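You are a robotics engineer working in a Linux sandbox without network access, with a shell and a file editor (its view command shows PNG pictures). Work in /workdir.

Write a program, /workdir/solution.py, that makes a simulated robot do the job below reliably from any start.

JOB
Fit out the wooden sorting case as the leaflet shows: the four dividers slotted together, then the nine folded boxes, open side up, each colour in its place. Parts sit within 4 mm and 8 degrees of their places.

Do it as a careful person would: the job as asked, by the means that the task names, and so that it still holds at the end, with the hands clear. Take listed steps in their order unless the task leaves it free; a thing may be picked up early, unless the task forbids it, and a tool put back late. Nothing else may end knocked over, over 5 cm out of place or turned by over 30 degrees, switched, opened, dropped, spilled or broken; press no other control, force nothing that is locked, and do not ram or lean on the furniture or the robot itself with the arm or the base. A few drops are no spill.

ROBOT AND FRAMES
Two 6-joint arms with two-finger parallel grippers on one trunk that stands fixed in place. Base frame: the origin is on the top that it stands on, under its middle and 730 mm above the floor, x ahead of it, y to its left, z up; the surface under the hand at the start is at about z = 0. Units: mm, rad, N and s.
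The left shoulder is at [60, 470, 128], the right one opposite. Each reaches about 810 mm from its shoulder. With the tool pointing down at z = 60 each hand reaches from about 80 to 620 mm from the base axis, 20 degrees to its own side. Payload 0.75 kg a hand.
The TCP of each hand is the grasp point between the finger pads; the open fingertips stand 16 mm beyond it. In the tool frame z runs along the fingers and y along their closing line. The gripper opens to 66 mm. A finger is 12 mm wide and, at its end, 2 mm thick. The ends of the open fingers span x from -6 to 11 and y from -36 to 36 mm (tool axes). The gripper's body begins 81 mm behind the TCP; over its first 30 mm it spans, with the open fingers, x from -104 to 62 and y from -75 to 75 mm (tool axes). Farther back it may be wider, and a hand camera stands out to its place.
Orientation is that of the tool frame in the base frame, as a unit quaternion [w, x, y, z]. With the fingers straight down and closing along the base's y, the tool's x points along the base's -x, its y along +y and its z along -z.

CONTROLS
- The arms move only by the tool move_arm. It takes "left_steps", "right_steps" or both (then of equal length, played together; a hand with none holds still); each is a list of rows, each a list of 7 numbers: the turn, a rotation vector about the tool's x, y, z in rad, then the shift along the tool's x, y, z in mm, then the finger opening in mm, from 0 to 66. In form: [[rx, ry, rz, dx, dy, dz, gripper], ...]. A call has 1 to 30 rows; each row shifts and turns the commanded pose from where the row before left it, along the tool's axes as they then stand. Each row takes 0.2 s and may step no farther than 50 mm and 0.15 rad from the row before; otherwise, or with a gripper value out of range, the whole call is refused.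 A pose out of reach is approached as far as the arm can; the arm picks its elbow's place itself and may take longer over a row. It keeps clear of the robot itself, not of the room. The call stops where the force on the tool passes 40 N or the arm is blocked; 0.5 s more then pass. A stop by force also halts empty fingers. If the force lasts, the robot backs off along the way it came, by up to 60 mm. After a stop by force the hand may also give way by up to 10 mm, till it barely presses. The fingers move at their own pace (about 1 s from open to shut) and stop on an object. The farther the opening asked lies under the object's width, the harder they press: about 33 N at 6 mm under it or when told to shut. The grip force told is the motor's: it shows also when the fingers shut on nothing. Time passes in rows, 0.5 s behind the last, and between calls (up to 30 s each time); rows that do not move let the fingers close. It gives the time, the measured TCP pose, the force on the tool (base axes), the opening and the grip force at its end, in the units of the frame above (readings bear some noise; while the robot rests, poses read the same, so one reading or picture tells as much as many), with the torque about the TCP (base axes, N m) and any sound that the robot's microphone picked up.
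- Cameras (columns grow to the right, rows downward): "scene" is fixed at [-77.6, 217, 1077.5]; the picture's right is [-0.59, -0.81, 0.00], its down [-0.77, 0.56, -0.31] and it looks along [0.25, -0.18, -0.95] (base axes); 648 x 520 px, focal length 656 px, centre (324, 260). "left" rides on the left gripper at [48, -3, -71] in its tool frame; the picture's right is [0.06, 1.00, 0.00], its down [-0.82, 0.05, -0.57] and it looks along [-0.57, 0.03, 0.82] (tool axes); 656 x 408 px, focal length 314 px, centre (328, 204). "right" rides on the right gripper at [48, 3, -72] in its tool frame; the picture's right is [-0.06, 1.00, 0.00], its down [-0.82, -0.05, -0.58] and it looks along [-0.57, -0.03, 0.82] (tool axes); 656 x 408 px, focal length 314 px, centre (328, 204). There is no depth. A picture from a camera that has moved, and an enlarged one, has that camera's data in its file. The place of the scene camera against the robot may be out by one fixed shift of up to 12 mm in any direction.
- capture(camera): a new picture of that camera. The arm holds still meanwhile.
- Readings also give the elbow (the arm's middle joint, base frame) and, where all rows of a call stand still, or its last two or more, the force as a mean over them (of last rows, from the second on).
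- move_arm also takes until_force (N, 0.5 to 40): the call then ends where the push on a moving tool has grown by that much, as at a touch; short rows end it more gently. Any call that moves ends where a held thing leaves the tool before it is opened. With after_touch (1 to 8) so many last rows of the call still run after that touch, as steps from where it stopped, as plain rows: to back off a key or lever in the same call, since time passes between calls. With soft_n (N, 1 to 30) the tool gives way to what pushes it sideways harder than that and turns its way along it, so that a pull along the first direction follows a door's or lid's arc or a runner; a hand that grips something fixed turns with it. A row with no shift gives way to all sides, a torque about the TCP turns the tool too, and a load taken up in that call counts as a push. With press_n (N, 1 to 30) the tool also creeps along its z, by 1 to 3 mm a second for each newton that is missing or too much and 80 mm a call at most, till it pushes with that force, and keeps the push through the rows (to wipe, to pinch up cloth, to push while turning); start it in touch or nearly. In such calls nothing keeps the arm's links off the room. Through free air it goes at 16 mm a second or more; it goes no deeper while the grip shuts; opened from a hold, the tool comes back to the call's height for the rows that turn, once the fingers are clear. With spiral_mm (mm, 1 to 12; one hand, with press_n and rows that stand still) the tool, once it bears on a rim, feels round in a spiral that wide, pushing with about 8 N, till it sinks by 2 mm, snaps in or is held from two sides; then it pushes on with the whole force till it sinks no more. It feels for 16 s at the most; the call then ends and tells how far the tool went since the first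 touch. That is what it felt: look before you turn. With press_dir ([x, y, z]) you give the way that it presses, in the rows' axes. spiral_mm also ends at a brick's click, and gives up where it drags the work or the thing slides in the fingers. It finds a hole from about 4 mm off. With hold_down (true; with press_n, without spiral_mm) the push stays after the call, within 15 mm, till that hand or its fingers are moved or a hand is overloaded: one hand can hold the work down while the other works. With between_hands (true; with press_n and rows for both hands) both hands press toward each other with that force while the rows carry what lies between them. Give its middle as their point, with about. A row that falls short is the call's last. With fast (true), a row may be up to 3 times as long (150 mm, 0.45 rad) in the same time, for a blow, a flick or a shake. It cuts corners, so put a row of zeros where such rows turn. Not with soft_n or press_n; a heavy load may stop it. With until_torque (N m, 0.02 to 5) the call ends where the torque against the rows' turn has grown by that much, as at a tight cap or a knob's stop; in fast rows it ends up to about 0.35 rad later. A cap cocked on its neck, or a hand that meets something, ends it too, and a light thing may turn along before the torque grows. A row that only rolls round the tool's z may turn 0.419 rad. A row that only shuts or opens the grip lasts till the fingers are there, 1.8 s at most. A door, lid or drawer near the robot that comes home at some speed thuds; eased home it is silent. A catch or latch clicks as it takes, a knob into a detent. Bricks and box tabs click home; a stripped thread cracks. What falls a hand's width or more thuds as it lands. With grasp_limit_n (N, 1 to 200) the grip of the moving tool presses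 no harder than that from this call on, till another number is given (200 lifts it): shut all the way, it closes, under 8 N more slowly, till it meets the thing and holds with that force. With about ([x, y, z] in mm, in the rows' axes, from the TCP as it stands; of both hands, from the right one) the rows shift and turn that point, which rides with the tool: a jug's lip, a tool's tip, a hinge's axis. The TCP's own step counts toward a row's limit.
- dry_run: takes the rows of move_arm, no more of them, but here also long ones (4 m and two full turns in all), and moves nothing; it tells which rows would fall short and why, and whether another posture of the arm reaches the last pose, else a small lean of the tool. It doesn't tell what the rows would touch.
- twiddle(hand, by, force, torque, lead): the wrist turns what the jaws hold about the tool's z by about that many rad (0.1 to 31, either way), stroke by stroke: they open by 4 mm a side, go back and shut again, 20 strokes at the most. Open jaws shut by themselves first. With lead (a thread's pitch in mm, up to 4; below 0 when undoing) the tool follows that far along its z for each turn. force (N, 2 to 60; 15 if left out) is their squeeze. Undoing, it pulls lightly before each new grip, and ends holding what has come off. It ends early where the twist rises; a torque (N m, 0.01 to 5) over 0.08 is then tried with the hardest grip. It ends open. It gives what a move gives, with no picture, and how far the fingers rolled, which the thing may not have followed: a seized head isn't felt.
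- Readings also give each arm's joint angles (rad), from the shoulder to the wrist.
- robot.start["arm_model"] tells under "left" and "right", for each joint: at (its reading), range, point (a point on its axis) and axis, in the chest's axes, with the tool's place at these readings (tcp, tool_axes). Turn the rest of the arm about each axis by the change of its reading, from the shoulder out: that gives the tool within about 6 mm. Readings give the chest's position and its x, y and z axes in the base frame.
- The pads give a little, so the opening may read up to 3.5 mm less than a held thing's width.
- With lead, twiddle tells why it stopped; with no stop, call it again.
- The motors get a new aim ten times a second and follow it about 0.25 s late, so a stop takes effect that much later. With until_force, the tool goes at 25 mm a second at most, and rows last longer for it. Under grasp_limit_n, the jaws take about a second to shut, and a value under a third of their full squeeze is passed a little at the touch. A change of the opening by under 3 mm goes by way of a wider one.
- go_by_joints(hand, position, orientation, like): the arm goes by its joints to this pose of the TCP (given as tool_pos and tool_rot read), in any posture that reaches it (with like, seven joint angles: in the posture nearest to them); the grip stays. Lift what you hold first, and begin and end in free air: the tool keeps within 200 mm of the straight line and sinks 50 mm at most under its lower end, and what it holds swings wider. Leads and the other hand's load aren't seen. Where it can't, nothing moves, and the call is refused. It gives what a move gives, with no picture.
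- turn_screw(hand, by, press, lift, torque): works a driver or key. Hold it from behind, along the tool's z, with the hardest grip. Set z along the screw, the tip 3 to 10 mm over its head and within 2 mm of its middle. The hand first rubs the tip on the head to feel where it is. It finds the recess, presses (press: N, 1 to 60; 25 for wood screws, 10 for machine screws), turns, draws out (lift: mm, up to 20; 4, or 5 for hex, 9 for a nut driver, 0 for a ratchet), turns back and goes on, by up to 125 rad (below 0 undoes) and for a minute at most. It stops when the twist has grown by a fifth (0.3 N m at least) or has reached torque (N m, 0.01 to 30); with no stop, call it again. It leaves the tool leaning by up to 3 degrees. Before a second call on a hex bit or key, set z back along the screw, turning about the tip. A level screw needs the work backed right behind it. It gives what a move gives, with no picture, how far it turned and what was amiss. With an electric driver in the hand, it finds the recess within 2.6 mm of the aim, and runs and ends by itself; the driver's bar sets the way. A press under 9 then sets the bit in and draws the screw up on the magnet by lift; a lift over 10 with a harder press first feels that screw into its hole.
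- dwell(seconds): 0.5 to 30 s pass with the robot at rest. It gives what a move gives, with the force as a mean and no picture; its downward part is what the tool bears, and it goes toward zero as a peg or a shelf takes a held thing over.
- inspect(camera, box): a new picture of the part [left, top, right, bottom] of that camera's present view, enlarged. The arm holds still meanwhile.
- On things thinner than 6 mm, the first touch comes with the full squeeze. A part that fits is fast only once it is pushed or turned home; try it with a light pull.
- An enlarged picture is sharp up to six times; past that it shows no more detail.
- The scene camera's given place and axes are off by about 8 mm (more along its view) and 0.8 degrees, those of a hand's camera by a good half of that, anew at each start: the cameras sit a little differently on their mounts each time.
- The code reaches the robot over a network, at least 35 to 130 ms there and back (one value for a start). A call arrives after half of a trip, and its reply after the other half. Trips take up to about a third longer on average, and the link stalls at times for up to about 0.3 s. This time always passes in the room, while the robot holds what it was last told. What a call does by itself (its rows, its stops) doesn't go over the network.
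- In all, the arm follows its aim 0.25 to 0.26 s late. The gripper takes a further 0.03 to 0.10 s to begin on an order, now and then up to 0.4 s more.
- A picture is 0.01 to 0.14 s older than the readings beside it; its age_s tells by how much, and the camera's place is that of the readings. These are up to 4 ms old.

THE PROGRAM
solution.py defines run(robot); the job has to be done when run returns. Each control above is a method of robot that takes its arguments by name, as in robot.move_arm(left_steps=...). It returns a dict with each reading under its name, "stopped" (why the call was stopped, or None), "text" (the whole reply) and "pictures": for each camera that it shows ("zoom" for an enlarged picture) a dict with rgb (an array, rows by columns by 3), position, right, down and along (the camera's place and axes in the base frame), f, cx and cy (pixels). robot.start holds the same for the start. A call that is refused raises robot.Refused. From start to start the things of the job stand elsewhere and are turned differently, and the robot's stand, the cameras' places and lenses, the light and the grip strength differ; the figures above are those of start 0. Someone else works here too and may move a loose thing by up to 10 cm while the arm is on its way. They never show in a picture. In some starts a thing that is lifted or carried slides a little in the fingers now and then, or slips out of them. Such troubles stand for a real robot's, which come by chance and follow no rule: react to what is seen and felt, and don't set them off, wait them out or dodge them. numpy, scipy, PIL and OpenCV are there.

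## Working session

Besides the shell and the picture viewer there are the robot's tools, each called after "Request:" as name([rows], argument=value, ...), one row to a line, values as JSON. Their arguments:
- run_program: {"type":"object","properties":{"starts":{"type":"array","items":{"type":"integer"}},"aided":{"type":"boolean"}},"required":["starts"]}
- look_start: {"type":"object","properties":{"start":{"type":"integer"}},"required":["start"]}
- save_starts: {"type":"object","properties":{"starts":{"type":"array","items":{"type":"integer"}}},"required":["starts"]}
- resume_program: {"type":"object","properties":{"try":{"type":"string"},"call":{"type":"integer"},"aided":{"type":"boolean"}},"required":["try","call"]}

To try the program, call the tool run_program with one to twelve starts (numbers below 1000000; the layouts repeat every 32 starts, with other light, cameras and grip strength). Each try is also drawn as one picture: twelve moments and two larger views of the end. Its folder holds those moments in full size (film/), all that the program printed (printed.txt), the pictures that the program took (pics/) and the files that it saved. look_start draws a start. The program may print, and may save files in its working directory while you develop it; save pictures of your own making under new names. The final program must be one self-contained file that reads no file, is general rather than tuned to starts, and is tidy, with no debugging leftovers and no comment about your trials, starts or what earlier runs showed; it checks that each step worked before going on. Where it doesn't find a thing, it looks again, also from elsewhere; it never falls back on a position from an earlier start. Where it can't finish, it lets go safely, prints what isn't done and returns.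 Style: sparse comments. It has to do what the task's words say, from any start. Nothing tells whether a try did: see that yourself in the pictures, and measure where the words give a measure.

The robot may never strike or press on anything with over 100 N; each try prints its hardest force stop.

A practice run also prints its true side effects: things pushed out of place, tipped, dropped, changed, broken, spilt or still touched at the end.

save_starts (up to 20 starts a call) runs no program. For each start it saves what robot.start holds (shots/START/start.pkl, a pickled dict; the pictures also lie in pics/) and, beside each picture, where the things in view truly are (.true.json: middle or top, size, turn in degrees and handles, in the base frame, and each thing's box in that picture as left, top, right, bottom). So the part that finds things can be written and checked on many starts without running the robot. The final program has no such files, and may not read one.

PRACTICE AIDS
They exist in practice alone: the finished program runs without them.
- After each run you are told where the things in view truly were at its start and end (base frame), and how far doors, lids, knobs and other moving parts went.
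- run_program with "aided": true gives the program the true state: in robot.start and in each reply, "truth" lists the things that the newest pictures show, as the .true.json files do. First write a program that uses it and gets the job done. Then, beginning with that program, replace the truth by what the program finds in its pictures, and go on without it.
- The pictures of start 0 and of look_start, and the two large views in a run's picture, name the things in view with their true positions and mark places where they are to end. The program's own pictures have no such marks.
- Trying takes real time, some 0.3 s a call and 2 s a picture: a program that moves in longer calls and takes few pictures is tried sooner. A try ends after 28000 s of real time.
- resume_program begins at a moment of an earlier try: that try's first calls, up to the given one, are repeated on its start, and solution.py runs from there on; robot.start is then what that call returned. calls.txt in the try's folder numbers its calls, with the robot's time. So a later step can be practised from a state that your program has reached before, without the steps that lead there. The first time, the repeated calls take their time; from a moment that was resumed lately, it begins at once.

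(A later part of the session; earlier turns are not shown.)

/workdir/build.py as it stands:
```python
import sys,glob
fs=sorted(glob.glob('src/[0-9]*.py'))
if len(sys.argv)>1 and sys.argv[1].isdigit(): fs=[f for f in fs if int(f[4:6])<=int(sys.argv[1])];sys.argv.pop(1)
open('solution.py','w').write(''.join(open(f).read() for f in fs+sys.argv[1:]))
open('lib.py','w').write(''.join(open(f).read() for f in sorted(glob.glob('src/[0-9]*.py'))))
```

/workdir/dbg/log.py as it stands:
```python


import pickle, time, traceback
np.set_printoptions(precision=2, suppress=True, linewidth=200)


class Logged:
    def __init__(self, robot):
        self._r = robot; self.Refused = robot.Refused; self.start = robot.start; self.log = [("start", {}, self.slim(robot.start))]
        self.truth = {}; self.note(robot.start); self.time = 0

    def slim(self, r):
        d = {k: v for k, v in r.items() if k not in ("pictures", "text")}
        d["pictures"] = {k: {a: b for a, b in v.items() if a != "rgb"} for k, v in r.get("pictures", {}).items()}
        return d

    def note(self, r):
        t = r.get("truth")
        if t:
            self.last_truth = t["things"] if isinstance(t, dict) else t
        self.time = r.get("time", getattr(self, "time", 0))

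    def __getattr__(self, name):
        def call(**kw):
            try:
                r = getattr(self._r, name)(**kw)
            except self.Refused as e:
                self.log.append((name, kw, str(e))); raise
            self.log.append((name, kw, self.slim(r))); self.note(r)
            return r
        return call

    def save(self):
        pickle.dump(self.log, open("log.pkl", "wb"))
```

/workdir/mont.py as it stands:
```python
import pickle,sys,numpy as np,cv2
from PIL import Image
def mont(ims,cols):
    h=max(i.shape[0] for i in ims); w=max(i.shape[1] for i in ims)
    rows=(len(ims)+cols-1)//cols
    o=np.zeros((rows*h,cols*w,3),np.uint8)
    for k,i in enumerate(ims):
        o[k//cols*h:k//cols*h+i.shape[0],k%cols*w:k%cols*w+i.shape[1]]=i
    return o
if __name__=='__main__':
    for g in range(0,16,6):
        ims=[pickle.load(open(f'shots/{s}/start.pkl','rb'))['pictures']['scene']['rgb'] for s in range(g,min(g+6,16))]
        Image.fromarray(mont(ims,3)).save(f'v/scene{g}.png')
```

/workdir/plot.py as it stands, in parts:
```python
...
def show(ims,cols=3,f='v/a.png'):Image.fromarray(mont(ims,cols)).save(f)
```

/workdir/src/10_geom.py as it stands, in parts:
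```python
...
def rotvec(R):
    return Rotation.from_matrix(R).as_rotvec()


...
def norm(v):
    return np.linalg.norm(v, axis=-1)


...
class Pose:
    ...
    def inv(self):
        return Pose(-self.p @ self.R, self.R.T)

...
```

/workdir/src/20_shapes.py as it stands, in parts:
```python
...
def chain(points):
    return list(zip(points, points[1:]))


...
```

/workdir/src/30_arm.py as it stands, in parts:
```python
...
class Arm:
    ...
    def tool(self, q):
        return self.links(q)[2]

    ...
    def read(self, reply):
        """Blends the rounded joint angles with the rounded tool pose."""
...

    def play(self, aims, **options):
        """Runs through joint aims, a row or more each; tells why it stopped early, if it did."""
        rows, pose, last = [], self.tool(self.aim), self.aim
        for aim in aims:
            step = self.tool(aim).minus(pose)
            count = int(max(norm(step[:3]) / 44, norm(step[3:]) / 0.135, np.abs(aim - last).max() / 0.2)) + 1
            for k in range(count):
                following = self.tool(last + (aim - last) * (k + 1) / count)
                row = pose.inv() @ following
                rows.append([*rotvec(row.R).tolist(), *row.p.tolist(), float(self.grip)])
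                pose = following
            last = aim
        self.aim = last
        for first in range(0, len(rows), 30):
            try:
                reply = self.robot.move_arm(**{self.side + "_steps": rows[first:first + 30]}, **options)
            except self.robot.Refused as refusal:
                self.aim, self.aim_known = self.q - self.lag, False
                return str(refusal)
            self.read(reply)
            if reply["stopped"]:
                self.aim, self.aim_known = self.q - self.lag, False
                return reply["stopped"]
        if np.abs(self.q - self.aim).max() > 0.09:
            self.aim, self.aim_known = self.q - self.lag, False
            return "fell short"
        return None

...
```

Request:
run_program(starts=[0,3], aided=true)

```text
start 0: the program ran to its end; ended at 12 s after 8 calls; force stops 0; side effects: none; picture: runs/010_start0/film.png
truly, at the start (base frame, mm): wooden sorting case middle [279.0, 82.0, 20.0], turned -90.0 degrees; dark divider middle [87.0, 161.0, 8.0], turned -96.0 degrees; dark divider middle [411.0, 220.0, 17.0], turned 92.0 degrees; white divider middle [239.0, 315.0, 17.0], turned -90.0 degrees; white divider middle [299.0, 343.0, 17.0], turned 63.0 degrees; red card cell middle [107.0, -33.0, 23.0], turned -49.0 degrees; orange card cell middle [205.0, -119.0, 23.0], turned -95.0 degrees; yellow card cell middle [245.0, -374.0, 14.0], turned -10.0 degrees; green card cell middle [220.0, -243.0, 23.0], turned -109.0 degrees; teal card cell middle [98.0, -226.0, 21.0], turned 136.0 degrees; blue card cell middle [49.0, -317.0, 14.0], turned -82.0 degrees; purple card cell middle [319.0, -154.0, 23.0], turned -80.0 degrees; pink card cell middle [113.0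, -113.0, 23.0], turned -93.0 degrees; white card cell middle [367.0, -363.0, 14.0], turned 142.0 degrees; sorting case leaflet middle [538.0, 70.0, 142.0], turned -90.0 degrees; sorting case board middle [372.0, 70.0, 8.0], turned -90.0 degrees
truly, at the end (base frame, mm): wooden sorting case middle [279.0, 82.0, 20.0], turned -90.0 degrees; dark divider middle [87.0, 161.0, 8.0], turned -96.0 degrees; dark divider middle [411.0, 220.0, 17.0], turned 92.0 degrees; white divider middle [239.0, 315.0, 17.0], turned -90.0 degrees; white divider middle [299.0, 343.0, 17.0], turned 63.0 degrees; red card cell middle [107.0, -33.0, 23.0], turned -49.0 degrees; orange card cell middle [205.0, -119.0, 23.0], turned -95.0 degrees; yellow card cell middle [245.0, -374.0, 14.0], turned -10.0 degrees; green card cell middle [220.0, -243.0, 23.0], turned -109.0 degrees; teal card cell middle [98.0, -226.0, 21.0], turned 136.0 degrees; blue card cell middle [49.0, -317.0, 14.0], turned -82.0 degrees; purple card cell middle [319.0, -154.0, 23.0], turned -80.0 degrees; pink card cell middle [113.0, -113.0, 23.0], turned -93.0 degrees; white card cell middle [367.0, -363.0, 14.0], turned 142.0 degrees; sorting case leaflet middle [538.0, 70.0, 142.0], turned -90.0 degrees; sorting case board middle [372.0, 70.0, 8.0], turned -90.0 degrees
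Traceback (most recent call last):
  File "solution.py", line 693, in run
    p.travel(arm, q * ([1] * 6 if arm.side == "left" else [-1, 1, 1, -1, 1, -1])); snap(arm)
    ~~~~~~~~^^^^^^^^^^^^^^^^^^^^^^^^^^^^^^^^^^^^^^^^^^^^^^^^^^^^^^^^^^^^^^^^^^^^^
  File "solution.py", line 600, in travel
    return self.follow(arm, route)
           ~~~~~~~~~~~^^^^^^^^^^^^
  File "solution.py", line 614, in follow
    raise Trouble(f"the {arm.side} arm was stopped on its way: {stopped}")
<run_path>.Trouble: the left arm was stopped on its way: row 1 steps farther than a row can; nothing moved

start 3: the program ran to its end; ended at 11 s after 8 calls; force stops 0; side effects: none; picture: runs/010_start3/film.png
truly, at the start (base frame, mm): wooden sorting case middle [238.0, -27.0, 20.0], turned -5.0 degrees; dark divider middle [279.0, 312.0, 17.0], turned -110.0 degrees; dark divider middle [389.0, 206.0, 17.0], turned -86.0 degrees; white divider middle [441.0, 246.0, 17.0], turned 78.0 degrees; white divider middle [143.0, 271.0, 9.0], turned -70.0 degrees; red card cell middle [436.0, -446.0, 14.0], turned 64.0 degrees; orange card cell middle [146.0, -301.0, 21.0], turned 152.0 degrees; yellow card cell middle [148.0, -216.0, 21.0], turned 66.0 degrees; green card cell middle [399.0, -316.0, 23.0], turned 96.0 degrees; teal card cell middle [315.0, -470.0, 14.0], turned -19.0 degrees; blue card cell middle [323.0, -180.0, 23.0], turned -88.0 degrees; purple card cell middle [246.0, -187.0, 23.0], turned 173.0 degrees; pink card cell middle [400.0, -31.0, 23.0], turned 167.0 degrees; white card cell middle [322.0, -299.0, 23.0], turned -74.0 degrees; sorting case board middle [422.0, -30.0, 8.0], turned -90.0 degrees; sorting case leaflet middle [588.0, -30.0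, 142.0], turned -90.0 degrees
truly, at the end (base frame, mm): wooden sorting case middle [238.0, -27.0, 20.0], turned -5.0 degrees; dark divider middle [279.0, 312.0, 17.0], turned -110.0 degrees; dark divider middle [389.0, 206.0, 17.0], turned -86.0 degrees; white divider middle [441.0, 246.0, 17.0], turned 78.0 degrees; white divider middle [143.0, 271.0, 9.0], turned -70.0 degrees; red card cell middle [436.0, -446.0, 14.0], turned 64.0 degrees; orange card cell middle [146.0, -301.0, 21.0], turned 152.0 degrees; yellow card cell middle [148.0, -216.0, 21.0], turned 66.0 degrees; green card cell middle [399.0, -316.0, 23.0], turned 96.0 degrees; teal card cell middle [315.0, -470.0, 14.0], turned -19.0 degrees; blue card cell middle [323.0, -180.0, 23.0], turned -88.0 degrees; purple card cell middle [246.0, -187.0, 23.0], turned 173.0 degrees; pink card cell middle [400.0, -31.0, 23.0], turned 167.0 degrees; white card cell middle [322.0, -299.0, 23.0], turned -74.0 degrees
Traceback (most recent call last):
  File "solution.py", line 693, in run
    p.travel(arm, q * ([1] * 6 if arm.side == "left" else [-1, 1, 1, -1, 1, -1])); snap(arm)
    ~~~~~~~~^^^^^^^^^^^^^^^^^^^^^^^^^^^^^^^^^^^^^^^^^^^^^^^^^^^^^^^^^^^^^^^^^^^^^
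  File "solution.py", line 600, in travel
    return self.follow(arm, route)
           ~~~~~~~~~~~^^^^^^^^^^^^
  File "solution.py", line 614, in follow
    raise Trouble(f"the {arm.side} arm was stopped on its way: {stopped}")
<run_path>.Trouble: the left arm was stopped on its way: row 1 steps farther than a row can; nothing moved
```

```bash
cd /workdir && python - <<'E'
s=open('src/30_arm.py').read()
a=s.index('    def play(self');b=s.index('        for first in range(0, len(rows), 30):')
s=s[:a]+'''    def rows(self, a, b):
        """Rows that lead from one joint aim to another."""
        for count in itertools.count(int(np.abs(b - a).max() / 0.2) + 1):
            poses = [self.tool(a + (b - a) * k / count) for k in range(count + 1)]
            steps = [p.inv() @ q for p, q in chain(poses)]
            rows = np.array([[*rotvec(step.R), *step.p, self.grip] for step in steps])
            if norm(rows[:, :3]).max() < 0.145 and norm(rows[:, 3:6]).max() < 48:
                return rows.tolist()

    def play(self, aims, **options):
        """Runs through joint aims, a row or more each; tells why it stopped early, if it did."""
        rows = [row for a, b in chain([self.aim] + aims) for row in self.rows(a, b)]
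        self.aim = aims[-1]
'''+s[b:]
open('src/30_arm.py','w').write(s)
E
python build.py dbg/log.py dbg/data1.py && python -c "import solution"
```

```text
(no output)
```

Request:
run_program(starts=[0,3,7,16], aided=true)

```text
start 0: the program ran to its end; ended at 175 s after 107 calls; force stops 0; side effects: none; picture: runs/011_start0/film.png
truly, at the start (base frame, mm): wooden sorting case middle [279.0, 82.0, 20.0], turned -90.0 degrees; dark divider middle [87.0, 161.0, 8.0], turned -96.0 degrees; dark divider middle [411.0, 220.0, 17.0], turned 92.0 degrees; white divider middle [239.0, 315.0, 17.0], turned -90.0 degrees; white divider middle [299.0, 343.0, 17.0], turned 63.0 degrees; red card cell middle [107.0, -33.0, 23.0], turned -49.0 degrees; orange card cell middle [205.0, -119.0, 23.0], turned -95.0 degrees; yellow card cell middle [245.0, -374.0, 14.0], turned -10.0 degrees; green card cell middle [220.0, -243.0, 23.0], turned -109.0 degrees; teal card cell middle [98.0, -226.0, 21.0], turned 136.0 degrees; blue card cell middle [49.0, -317.0, 14.0], turned -82.0 degrees; purple card cell middle [319.0, -154.0, 23.0], turned -80.0 degrees; pink card cell middle [113.0, -113.0, 23.0], turned -93.0 degrees; white card cell middle [367.0, -363.0, 14.0], turned 142.0 degrees; sorting case leaflet middle [538.0, 70.0, 142.0], turned -90.0 degrees; sorting case board middle [372.0, 70.0, 8.0], turned -90.0 degrees
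truly, at the end (base frame, mm): wooden sorting case middle [279.0, 82.0, 20.0], turned -90.0 degrees; dark divider middle [87.0, 161.0, 8.0], turned -96.0 degrees; dark divider middle [411.0, 220.0, 17.0], turned 92.0 degrees; white divider middle [239.0, 315.0, 17.0], turned -90.0 degrees; white divider middle [299.0, 343.0, 17.0], turned 63.0 degrees; red card cell middle [107.0, -33.0, 23.0], turned -49.0 degrees; orange card cell middle [205.0, -119.0, 23.0], turned -95.0 degrees; yellow card cell middle [245.0, -374.0, 14.0], turned -10.0 degrees; green card cell middle [220.0, -243.0, 23.0], turned -109.0 degrees; teal card cell middle [98.0, -226.0, 21.0], turned 136.0 degrees; blue card cell middle [49.0, -317.0, 14.0], turned -82.0 degrees; purple card cell middle [319.0, -154.0, 23.0], turned -80.0 degrees; pink card cell middle [113.0, -113.0, 23.0], turned -93.0 degrees; white card cell middle [367.0, -363.0, 14.0], turned 142.0 degrees; sorting case board middle [372.0, 70.0, 8.0], turned -90.0 degrees; sorting case leaflet middle [538.0, 70.0, 142.0], turned -90.0 degrees
done 175.4

start 3: the program ran to its end; ended at 155 s after 105 calls; force stops 0; side effects: none; picture: runs/011_start3/film.png
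truly, at the start (base frame, mm): wooden sorting case middle [238.0, -27.0, 20.0], turned -5.0 degrees; dark divider middle [279.0, 312.0, 17.0], turned -110.0 degrees; dark divider middle [389.0, 206.0, 17.0], turned -86.0 degrees; white divider middle [441.0, 246.0, 17.0], turned 78.0 degrees; white divider middle [143.0, 271.0, 9.0], turned -70.0 degrees; red card cell middle [436.0, -446.0, 14.0], turned 64.0 degrees; orange card cell middle [146.0, -301.0, 21.0], turned 152.0 degrees; yellow card cell middle [148.0, -216.0, 21.0], turned 66.0 degrees; green card cell middle [399.0, -316.0, 23.0], turned 96.0 degrees; teal card cell middle [315.0, -470.0, 14.0], turned -19.0 degrees; blue card cell middle [323.0, -180.0, 23.0], turned -88.0 degrees; purple card cell middle [246.0, -187.0, 23.0], turned 173.0 degrees; pink card cell middle [400.0, -31.0, 23.0], turned 167.0 degrees; white card cell middle [322.0, -299.0, 23.0], turned -74.0 degrees; sorting case board middle [422.0, -30.0, 8.0], turned -90.0 degrees; sorting case leaflet middle [588.0, -30.0, 142.0], turned -90.0 degrees
truly, at the end (base frame, mm): wooden sorting case middle [238.0, -27.0, 20.0], turned -5.0 degrees; dark divider middle [279.0, 312.0, 17.0], turned -110.0 degrees; dark divider middle [389.0, 206.0, 17.0], turned -86.0 degrees; white divider middle [441.0, 246.0, 17.0], turned 78.0 degrees; white divider middle [143.0, 271.0, 9.0], turned -70.0 degrees; red card cell middle [436.0, -446.0, 14.0], turned 64.0 degrees; orange card cell middle [146.0, -301.0, 21.0], turned 152.0 degrees; yellow card cell middle [148.0, -216.0, 21.0], turned 66.0 degrees; green card cell middle [399.0, -316.0, 23.0], turned 96.0 degrees; teal card cell middle [315.0, -470.0, 14.0], turned -19.0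 degrees; blue card cell middle [323.0, -180.0, 23.0], turned -88.0 degrees; purple card cell middle [246.0, -187.0, 23.0], turned 173.0 degrees; pink card cell middle [400.0, -31.0, 23.0], turned 167.0 degrees; white card cell middle [322.0, -299.0, 23.0], turned -74.0 degrees; sorting case board middle [422.0, -30.0, 8.0], turned -90.0 degrees; sorting case leaflet middle [588.0, -30.0, 142.0], turned -90.0 degrees
done 154.7

start 7: the program ran to its end; ended at 157 s after 105 calls; force stops 0; side effects: none; picture: runs/011_start7/film.png
truly, at the start (base frame, mm): wooden sorting case middle [353.0, -13.0, 20.0], turned -88.0 degrees; dark divider middle [347.0, 201.0, 17.0], turned 179.0 degrees; dark divider middle [113.0, 213.0, 9.0], turned 127.0 degrees; white divider middle [147.0, 34.0, 17.0], turned -98.0 degrees; white divider middle [408.0, 317.0, 17.0], turned 67.0 degrees; red card cell middle [311.0, -243.0, 23.0], turned -86.0 degrees; orange card cell middle [482.0, -429.0, 14.0], turned -47.0 degrees; yellow card cell middle [168.0, -112.0, 23.0], turned -175.0 degrees; green card cell middle [197.0, -256.0, 23.0], turned 128.0 degrees; teal card cell middle [371.0, -465.0, 14.0], turned 81.0 degrees; blue card cell middle [310.0, -159.0, 23.0], turned -87.0 degrees; purple card cell middle [398.0, -158.0, 23.0], turned -86.0 degrees; pink card cell middle [281.0, -444.0, 14.0], turned -67.0 degrees; white card cell middle [426.0, -239.0, 23.0], turned 75.0 degrees
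truly, at the end (base frame, mm): wooden sorting case middle [353.0, -13.0, 20.0], turned -88.0 degrees; dark divider middle [347.0, 201.0, 17.0], turned 179.0 degrees; dark divider middle [113.0, 213.0, 9.0], turned 127.0 degrees; white divider middle [147.0, 34.0, 17.0], turned -98.0 degrees; white divider middle [408.0, 317.0, 17.0], turned 67.0 degrees; red card cell middle [311.0, -243.0, 23.0], turned -86.0 degrees; orange card cell middle [482.0, -429.0, 14.0], turned -47.0 degrees; yellow card cell middle [168.0, -112.0, 23.0], turned -175.0 degrees; green card cell middle [197.0, -256.0, 23.0], turned 128.0 degrees; teal card cell middle [371.0, -465.0, 14.0], turned 81.0 degrees; blue card cell middle [310.0, -159.0, 23.0], turned -87.0 degrees; purple card cell middle [398.0, -158.0, 23.0], turned -86.0 degrees; pink card cell middle [281.0, -444.0, 14.0], turned -67.0 degrees; white card cell middle [426.0, -239.0, 23.0], turned 75.0 degrees; sorting case board middle [406.0, -8.0, 8.0], turned -89.0 degrees; sorting case leaflet middle [573.0, -5.0, 142.0], turned -89.0 degrees
done 157.1

start 16: the program ran to its end; ended at 153 s after 104 calls; force stops 0; side effects: none; picture: runs/011_start16/film.png
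truly, at the start (base frame, mm): wooden sorting case middle [319.0, 90.0, 20.0], turned -89.0 degrees; dark divider middle [263.0, 312.0, 17.0], turned -109.0 degrees; dark divider middle [364.0, 411.0, 17.0], turned -93.0 degrees; white divider middle [109.0, 275.0, 2.0], turned -101.0 degrees; white divider middle [394.0, 325.0, 17.0], turned -89.0 degrees; red card cell middle [124.0, -94.0, 19.0], turned 57.0 degrees; orange card cell middle [334.0, -343.0, 14.0], turned 124.0 degrees; yellow card cell middle [304.0, -165.0, 23.0], turned 177.0 degrees; green card cell middle [499.0, -265.0, 23.0], turned -58.0 degrees; teal card cell middle [409.0, -133.0, 23.0], turned -124.0 degrees; blue card cell middle [494.0, -185.0, 23.0], turned -171.0 degrees; purple card cell middle [276.0, -70.0, 23.0], turned -174.0 degrees; pink card cell middle [158.0, -187.0, 23.0], turned 170.0 degrees; white card cell middle [209.0, -390.0, 14.0], turned 102.0 degrees; sorting case board middle [412.0, 80.0, 8.0], turned -89.0 degrees; sorting case leaflet middle [578.0, 84.0, 142.0], turned -89.0 degrees
truly, at the end (base frame, mm): wooden sorting case middle [319.0, 90.0, 20.0], turned -89.0 degrees; dark divider middle [263.0, 312.0, 17.0], turned -109.0 degrees; dark divider middle [364.0, 411.0, 17.0], turned -93.0 degrees; white divider middle [109.0, 275.0, 2.0], turned -101.0 degrees; white divider middle [394.0, 325.0, 17.0], turned -89.0 degrees; red card cell middle [124.0, -94.0, 19.0], turned 57.0 degrees; orange card cell middle [334.0, -343.0, 14.0], turned 124.0 degrees; yellow card cell middle [304.0, -165.0, 23.0], turned 177.0 degrees; green card cell middle [499.0, -265.0, 23.0], turned -58.0 degrees; teal card cell middle [409.0, -133.0, 23.0], turned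 -124.0 degrees; purple card cell middle [276.0, -70.0, 23.0], turned -174.0 degrees; pink card cell middle [158.0, -187.0, 23.0], turned 170.0 degrees; white card cell middle [209.0, -390.0, 14.0], turned 102.0 degrees; sorting case board middle [412.0, 80.0, 8.0], turned -89.0 degrees; sorting case leaflet middle [578.0, 84.0, 142.0], turned -89.0 degrees
done 152.9
```

```bash
cd /workdir && cat > data.py <<'E'
from lib import *
import pickle,glob,json
from PIL import Image
from plot import show,plot
np.set_printoptions(precision=2,suppress=True,linewidth=200)
class Stub:
    Refused=Exception
    def __init__(s,start):s.start=start
def load(d):
    """start reply, and per picture: (call, side, picture, last readings, truth)"""
    log=pickle.load(open(d+'/log.pkl','rb'));last=log[0][2];out=[]
    for i,(n,kw,r) in enumerate(log):
        if isinstance(r,str):continue
        if 'left_width' in r:last=r
        if n in('capture','inspect'):
            k=kw['camera'] if n=='capture' else 'zoom'
            p=dict(r['pictures'][k]);p['file']=f'{d}/pics/{i:03d}_{k}.png'
            out.append(dict(call=i,side=kw['camera'],pic=p,last=last,truth=r.get('truth')))
    return log[0][2],out
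def rgb(p):
    p['rgb']=np.array(Image.open(p['file']).convert('RGB'));return p['rgb']
E
python - <<'E'
from data import *
st,P=load('runs/011_start7')
print([p['call'] for p in P],P[0]['truth'][0] if isinstance(P[0]['truth'],list) else P[0]['truth'].keys())
show([cv2.resize(rgb(p['pic']),None,fx=.5,fy=.5,interpolation=cv2.INTER_AREA) for p in P[:42]],6)
E
```

```text
[5, 7, 10, 12, 14, 16, 18, 20, 22, 24, 26, 29, 31, 33, 35, 37, 39, 41, 43, 45, 49, 51, 53, 57, 59, 62, 64, 66, 68, 70, 72, 74, 76, 78, 80, 82, 84, 86, 88, 90, 92, 94, 96, 100, 102, 104] {'name': 'wooden sorting case', 'centre': [353.0, -13.0, 20.0], 'size': [200.0, 200.0, 22.0], 'yaw': -88.0, 'tilt': 0, 'foot_top_z': [9.0, 31.0]}Traceback (most recent call last):
  File "<stdin>", line 4, in <module>
  File "/workdir/data.py", line 21, in rgb
    p['rgb']=np.array(Image.open(p['file']).convert('RGB'));return p['rgb']
                      ~~~~~~~~~~^^^^^^^^^^^
    fp = builtins.open(filename, "rb")
FileNotFoundError: [Errno 2] No such file or directory: 'runs/011_start7/pics/005_left.png'
```

View /workdir/v/a.png

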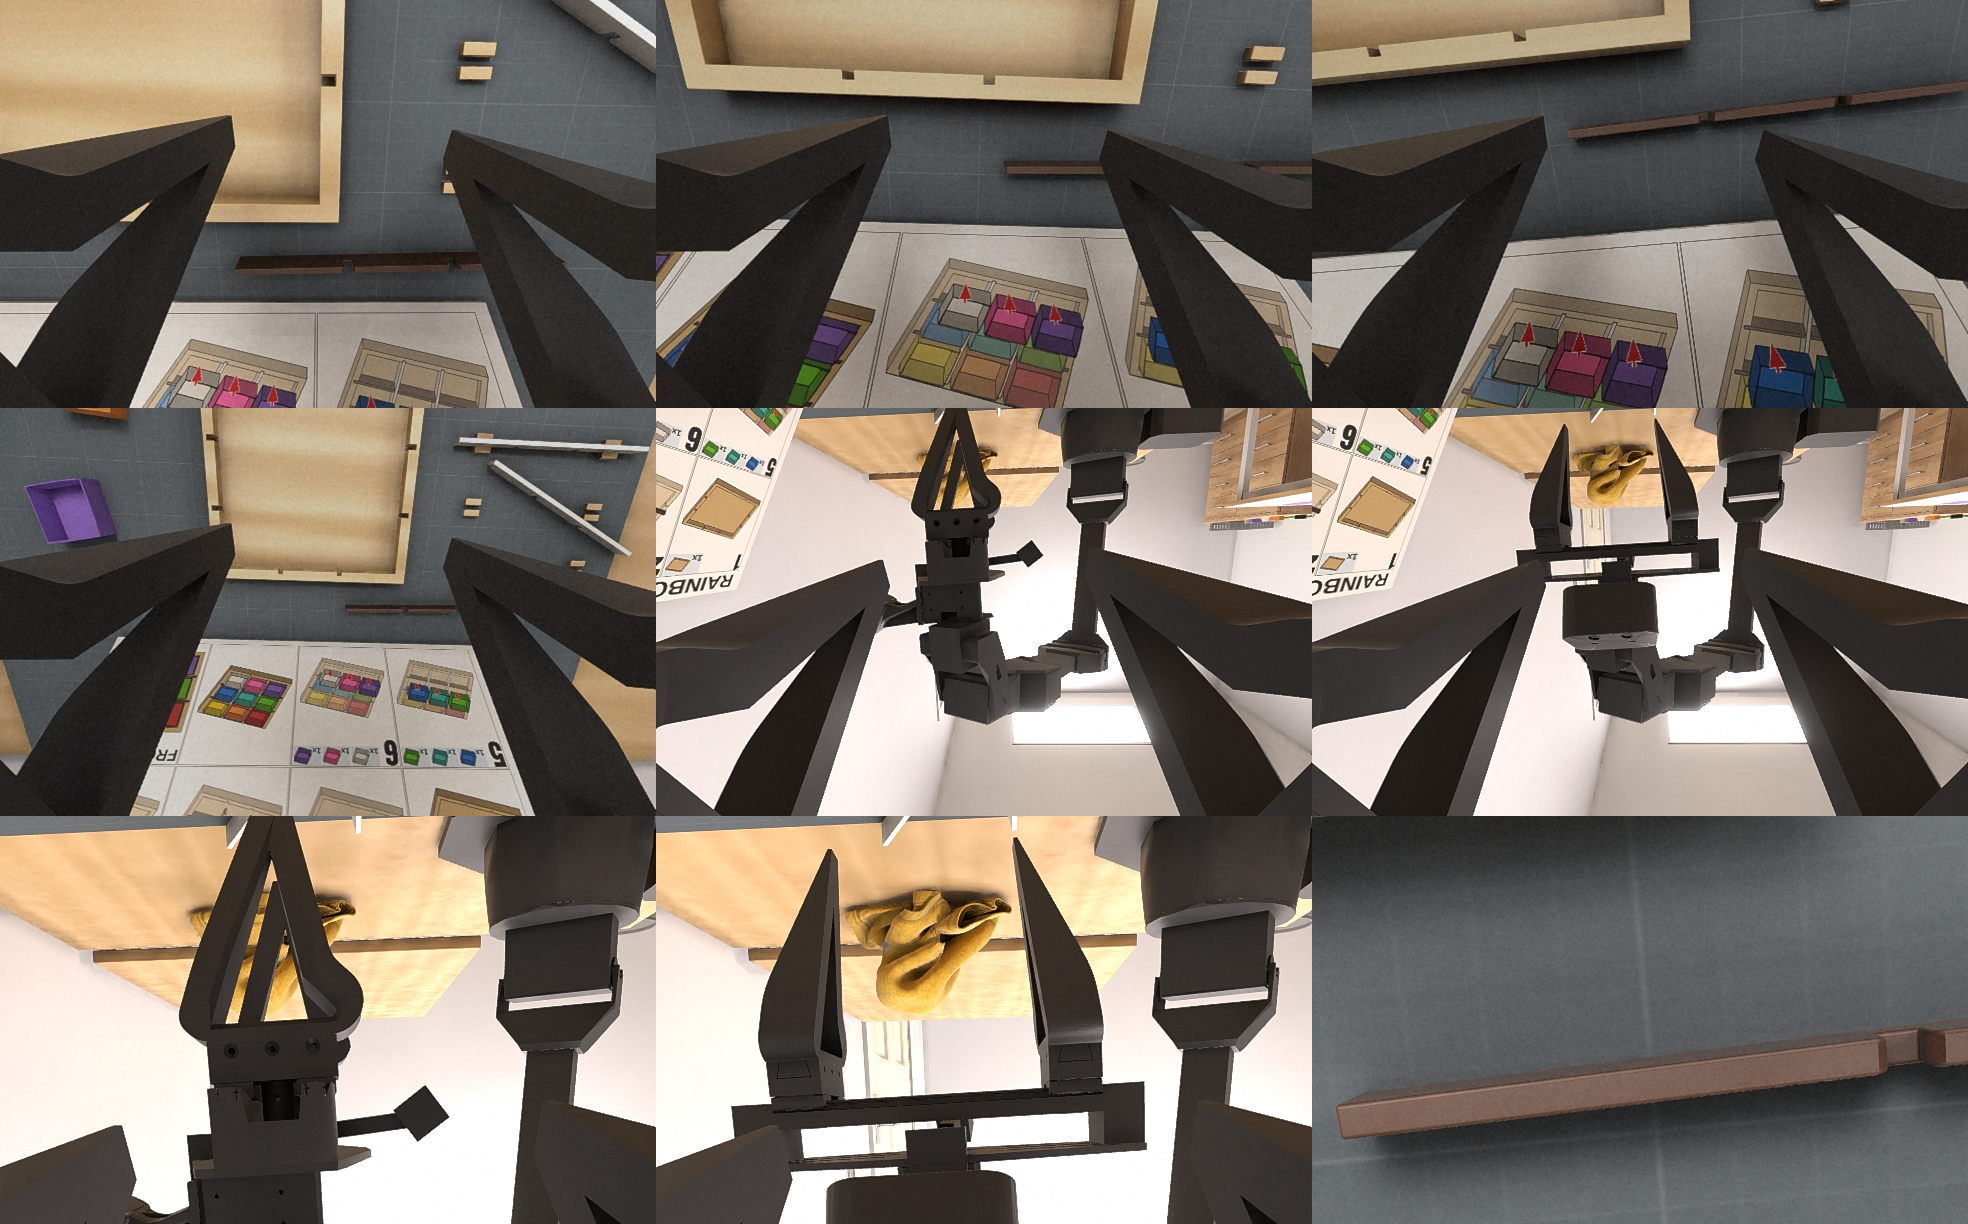

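```bash
cd /workdir && ls runs/011_start7/pics | tr '\n' ' ' | cut -c1-700; head -12 runs/011_start7/calls.txt; ls runs/011_start7; ls pics | head -3
```

```text
000_left.json 000_left.png 000_right.json 000_right.png 000_scene.json 000_scene.png 006_left.json 006_left.png 008_left.json 008_left.png 012_left.json 012_left.png 015_left.json 015_left.png 017_left.json 017_left.png 019_left.json 019_left.png 022_left.json 022_left.png 024_left.json 024_left.png 026_left.json 026_left.png 029_left.json 029_left.png 031_left.json 031_left.png 035_left.json 035_left.png 037_left.json 037_left.png 040_left.json 040_left.png 042_left.json 042_left.png 045_left.json 045_left.png 047_left.json 047_left.png 050_left.json 050_left.png 052_left.json 052_left.png 055_left.json 055_left.png 060_left.json 060_left.png 062_left.json 062_left.png 064_left.json 064_lef
1 0.8 s go_by_joints
2 2.6 s move_arm
3 3.5 s go_by_joints
4 9.5 s move_arm
5 9.6 s capture
6 11.8 s move_arm
7 11.9 s capture
8 18.6 s move_arm
9 20.8 s move_arm
10 20.9 s capture
11 26.1 s move_arm
12 26.3 s capture
calls.txt
film
film.png
log.pkl
pics
printed.txt
solution.py
```

```bash
cd /workdir && python - <<'E'
s=open('data.py').read()
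s=s.replace("last=log[0][2];out=[]","last=log[0][2];out=[]\n    fs=sorted(glob.glob(d+'/pics/*.png'),key=lambda f:int(f.split('/')[-1].split('_')[0]));fs=[f for f in fs if '/000_' not in f]").replace("f'{d}/pics/{i:03d}_{k}.png'","fs[len(out)]")
open('data.py','w').write(s)
E
python - <<'E'
from data import *
st,P=load('runs/011_start7')
show([cv2.resize(rgb(p['pic']),None,fx=.5,fy=.5,interpolation=cv2.INTER_AREA) for p in P[:42]],6,'v/b.png')
E
```

```text
(no output)
```

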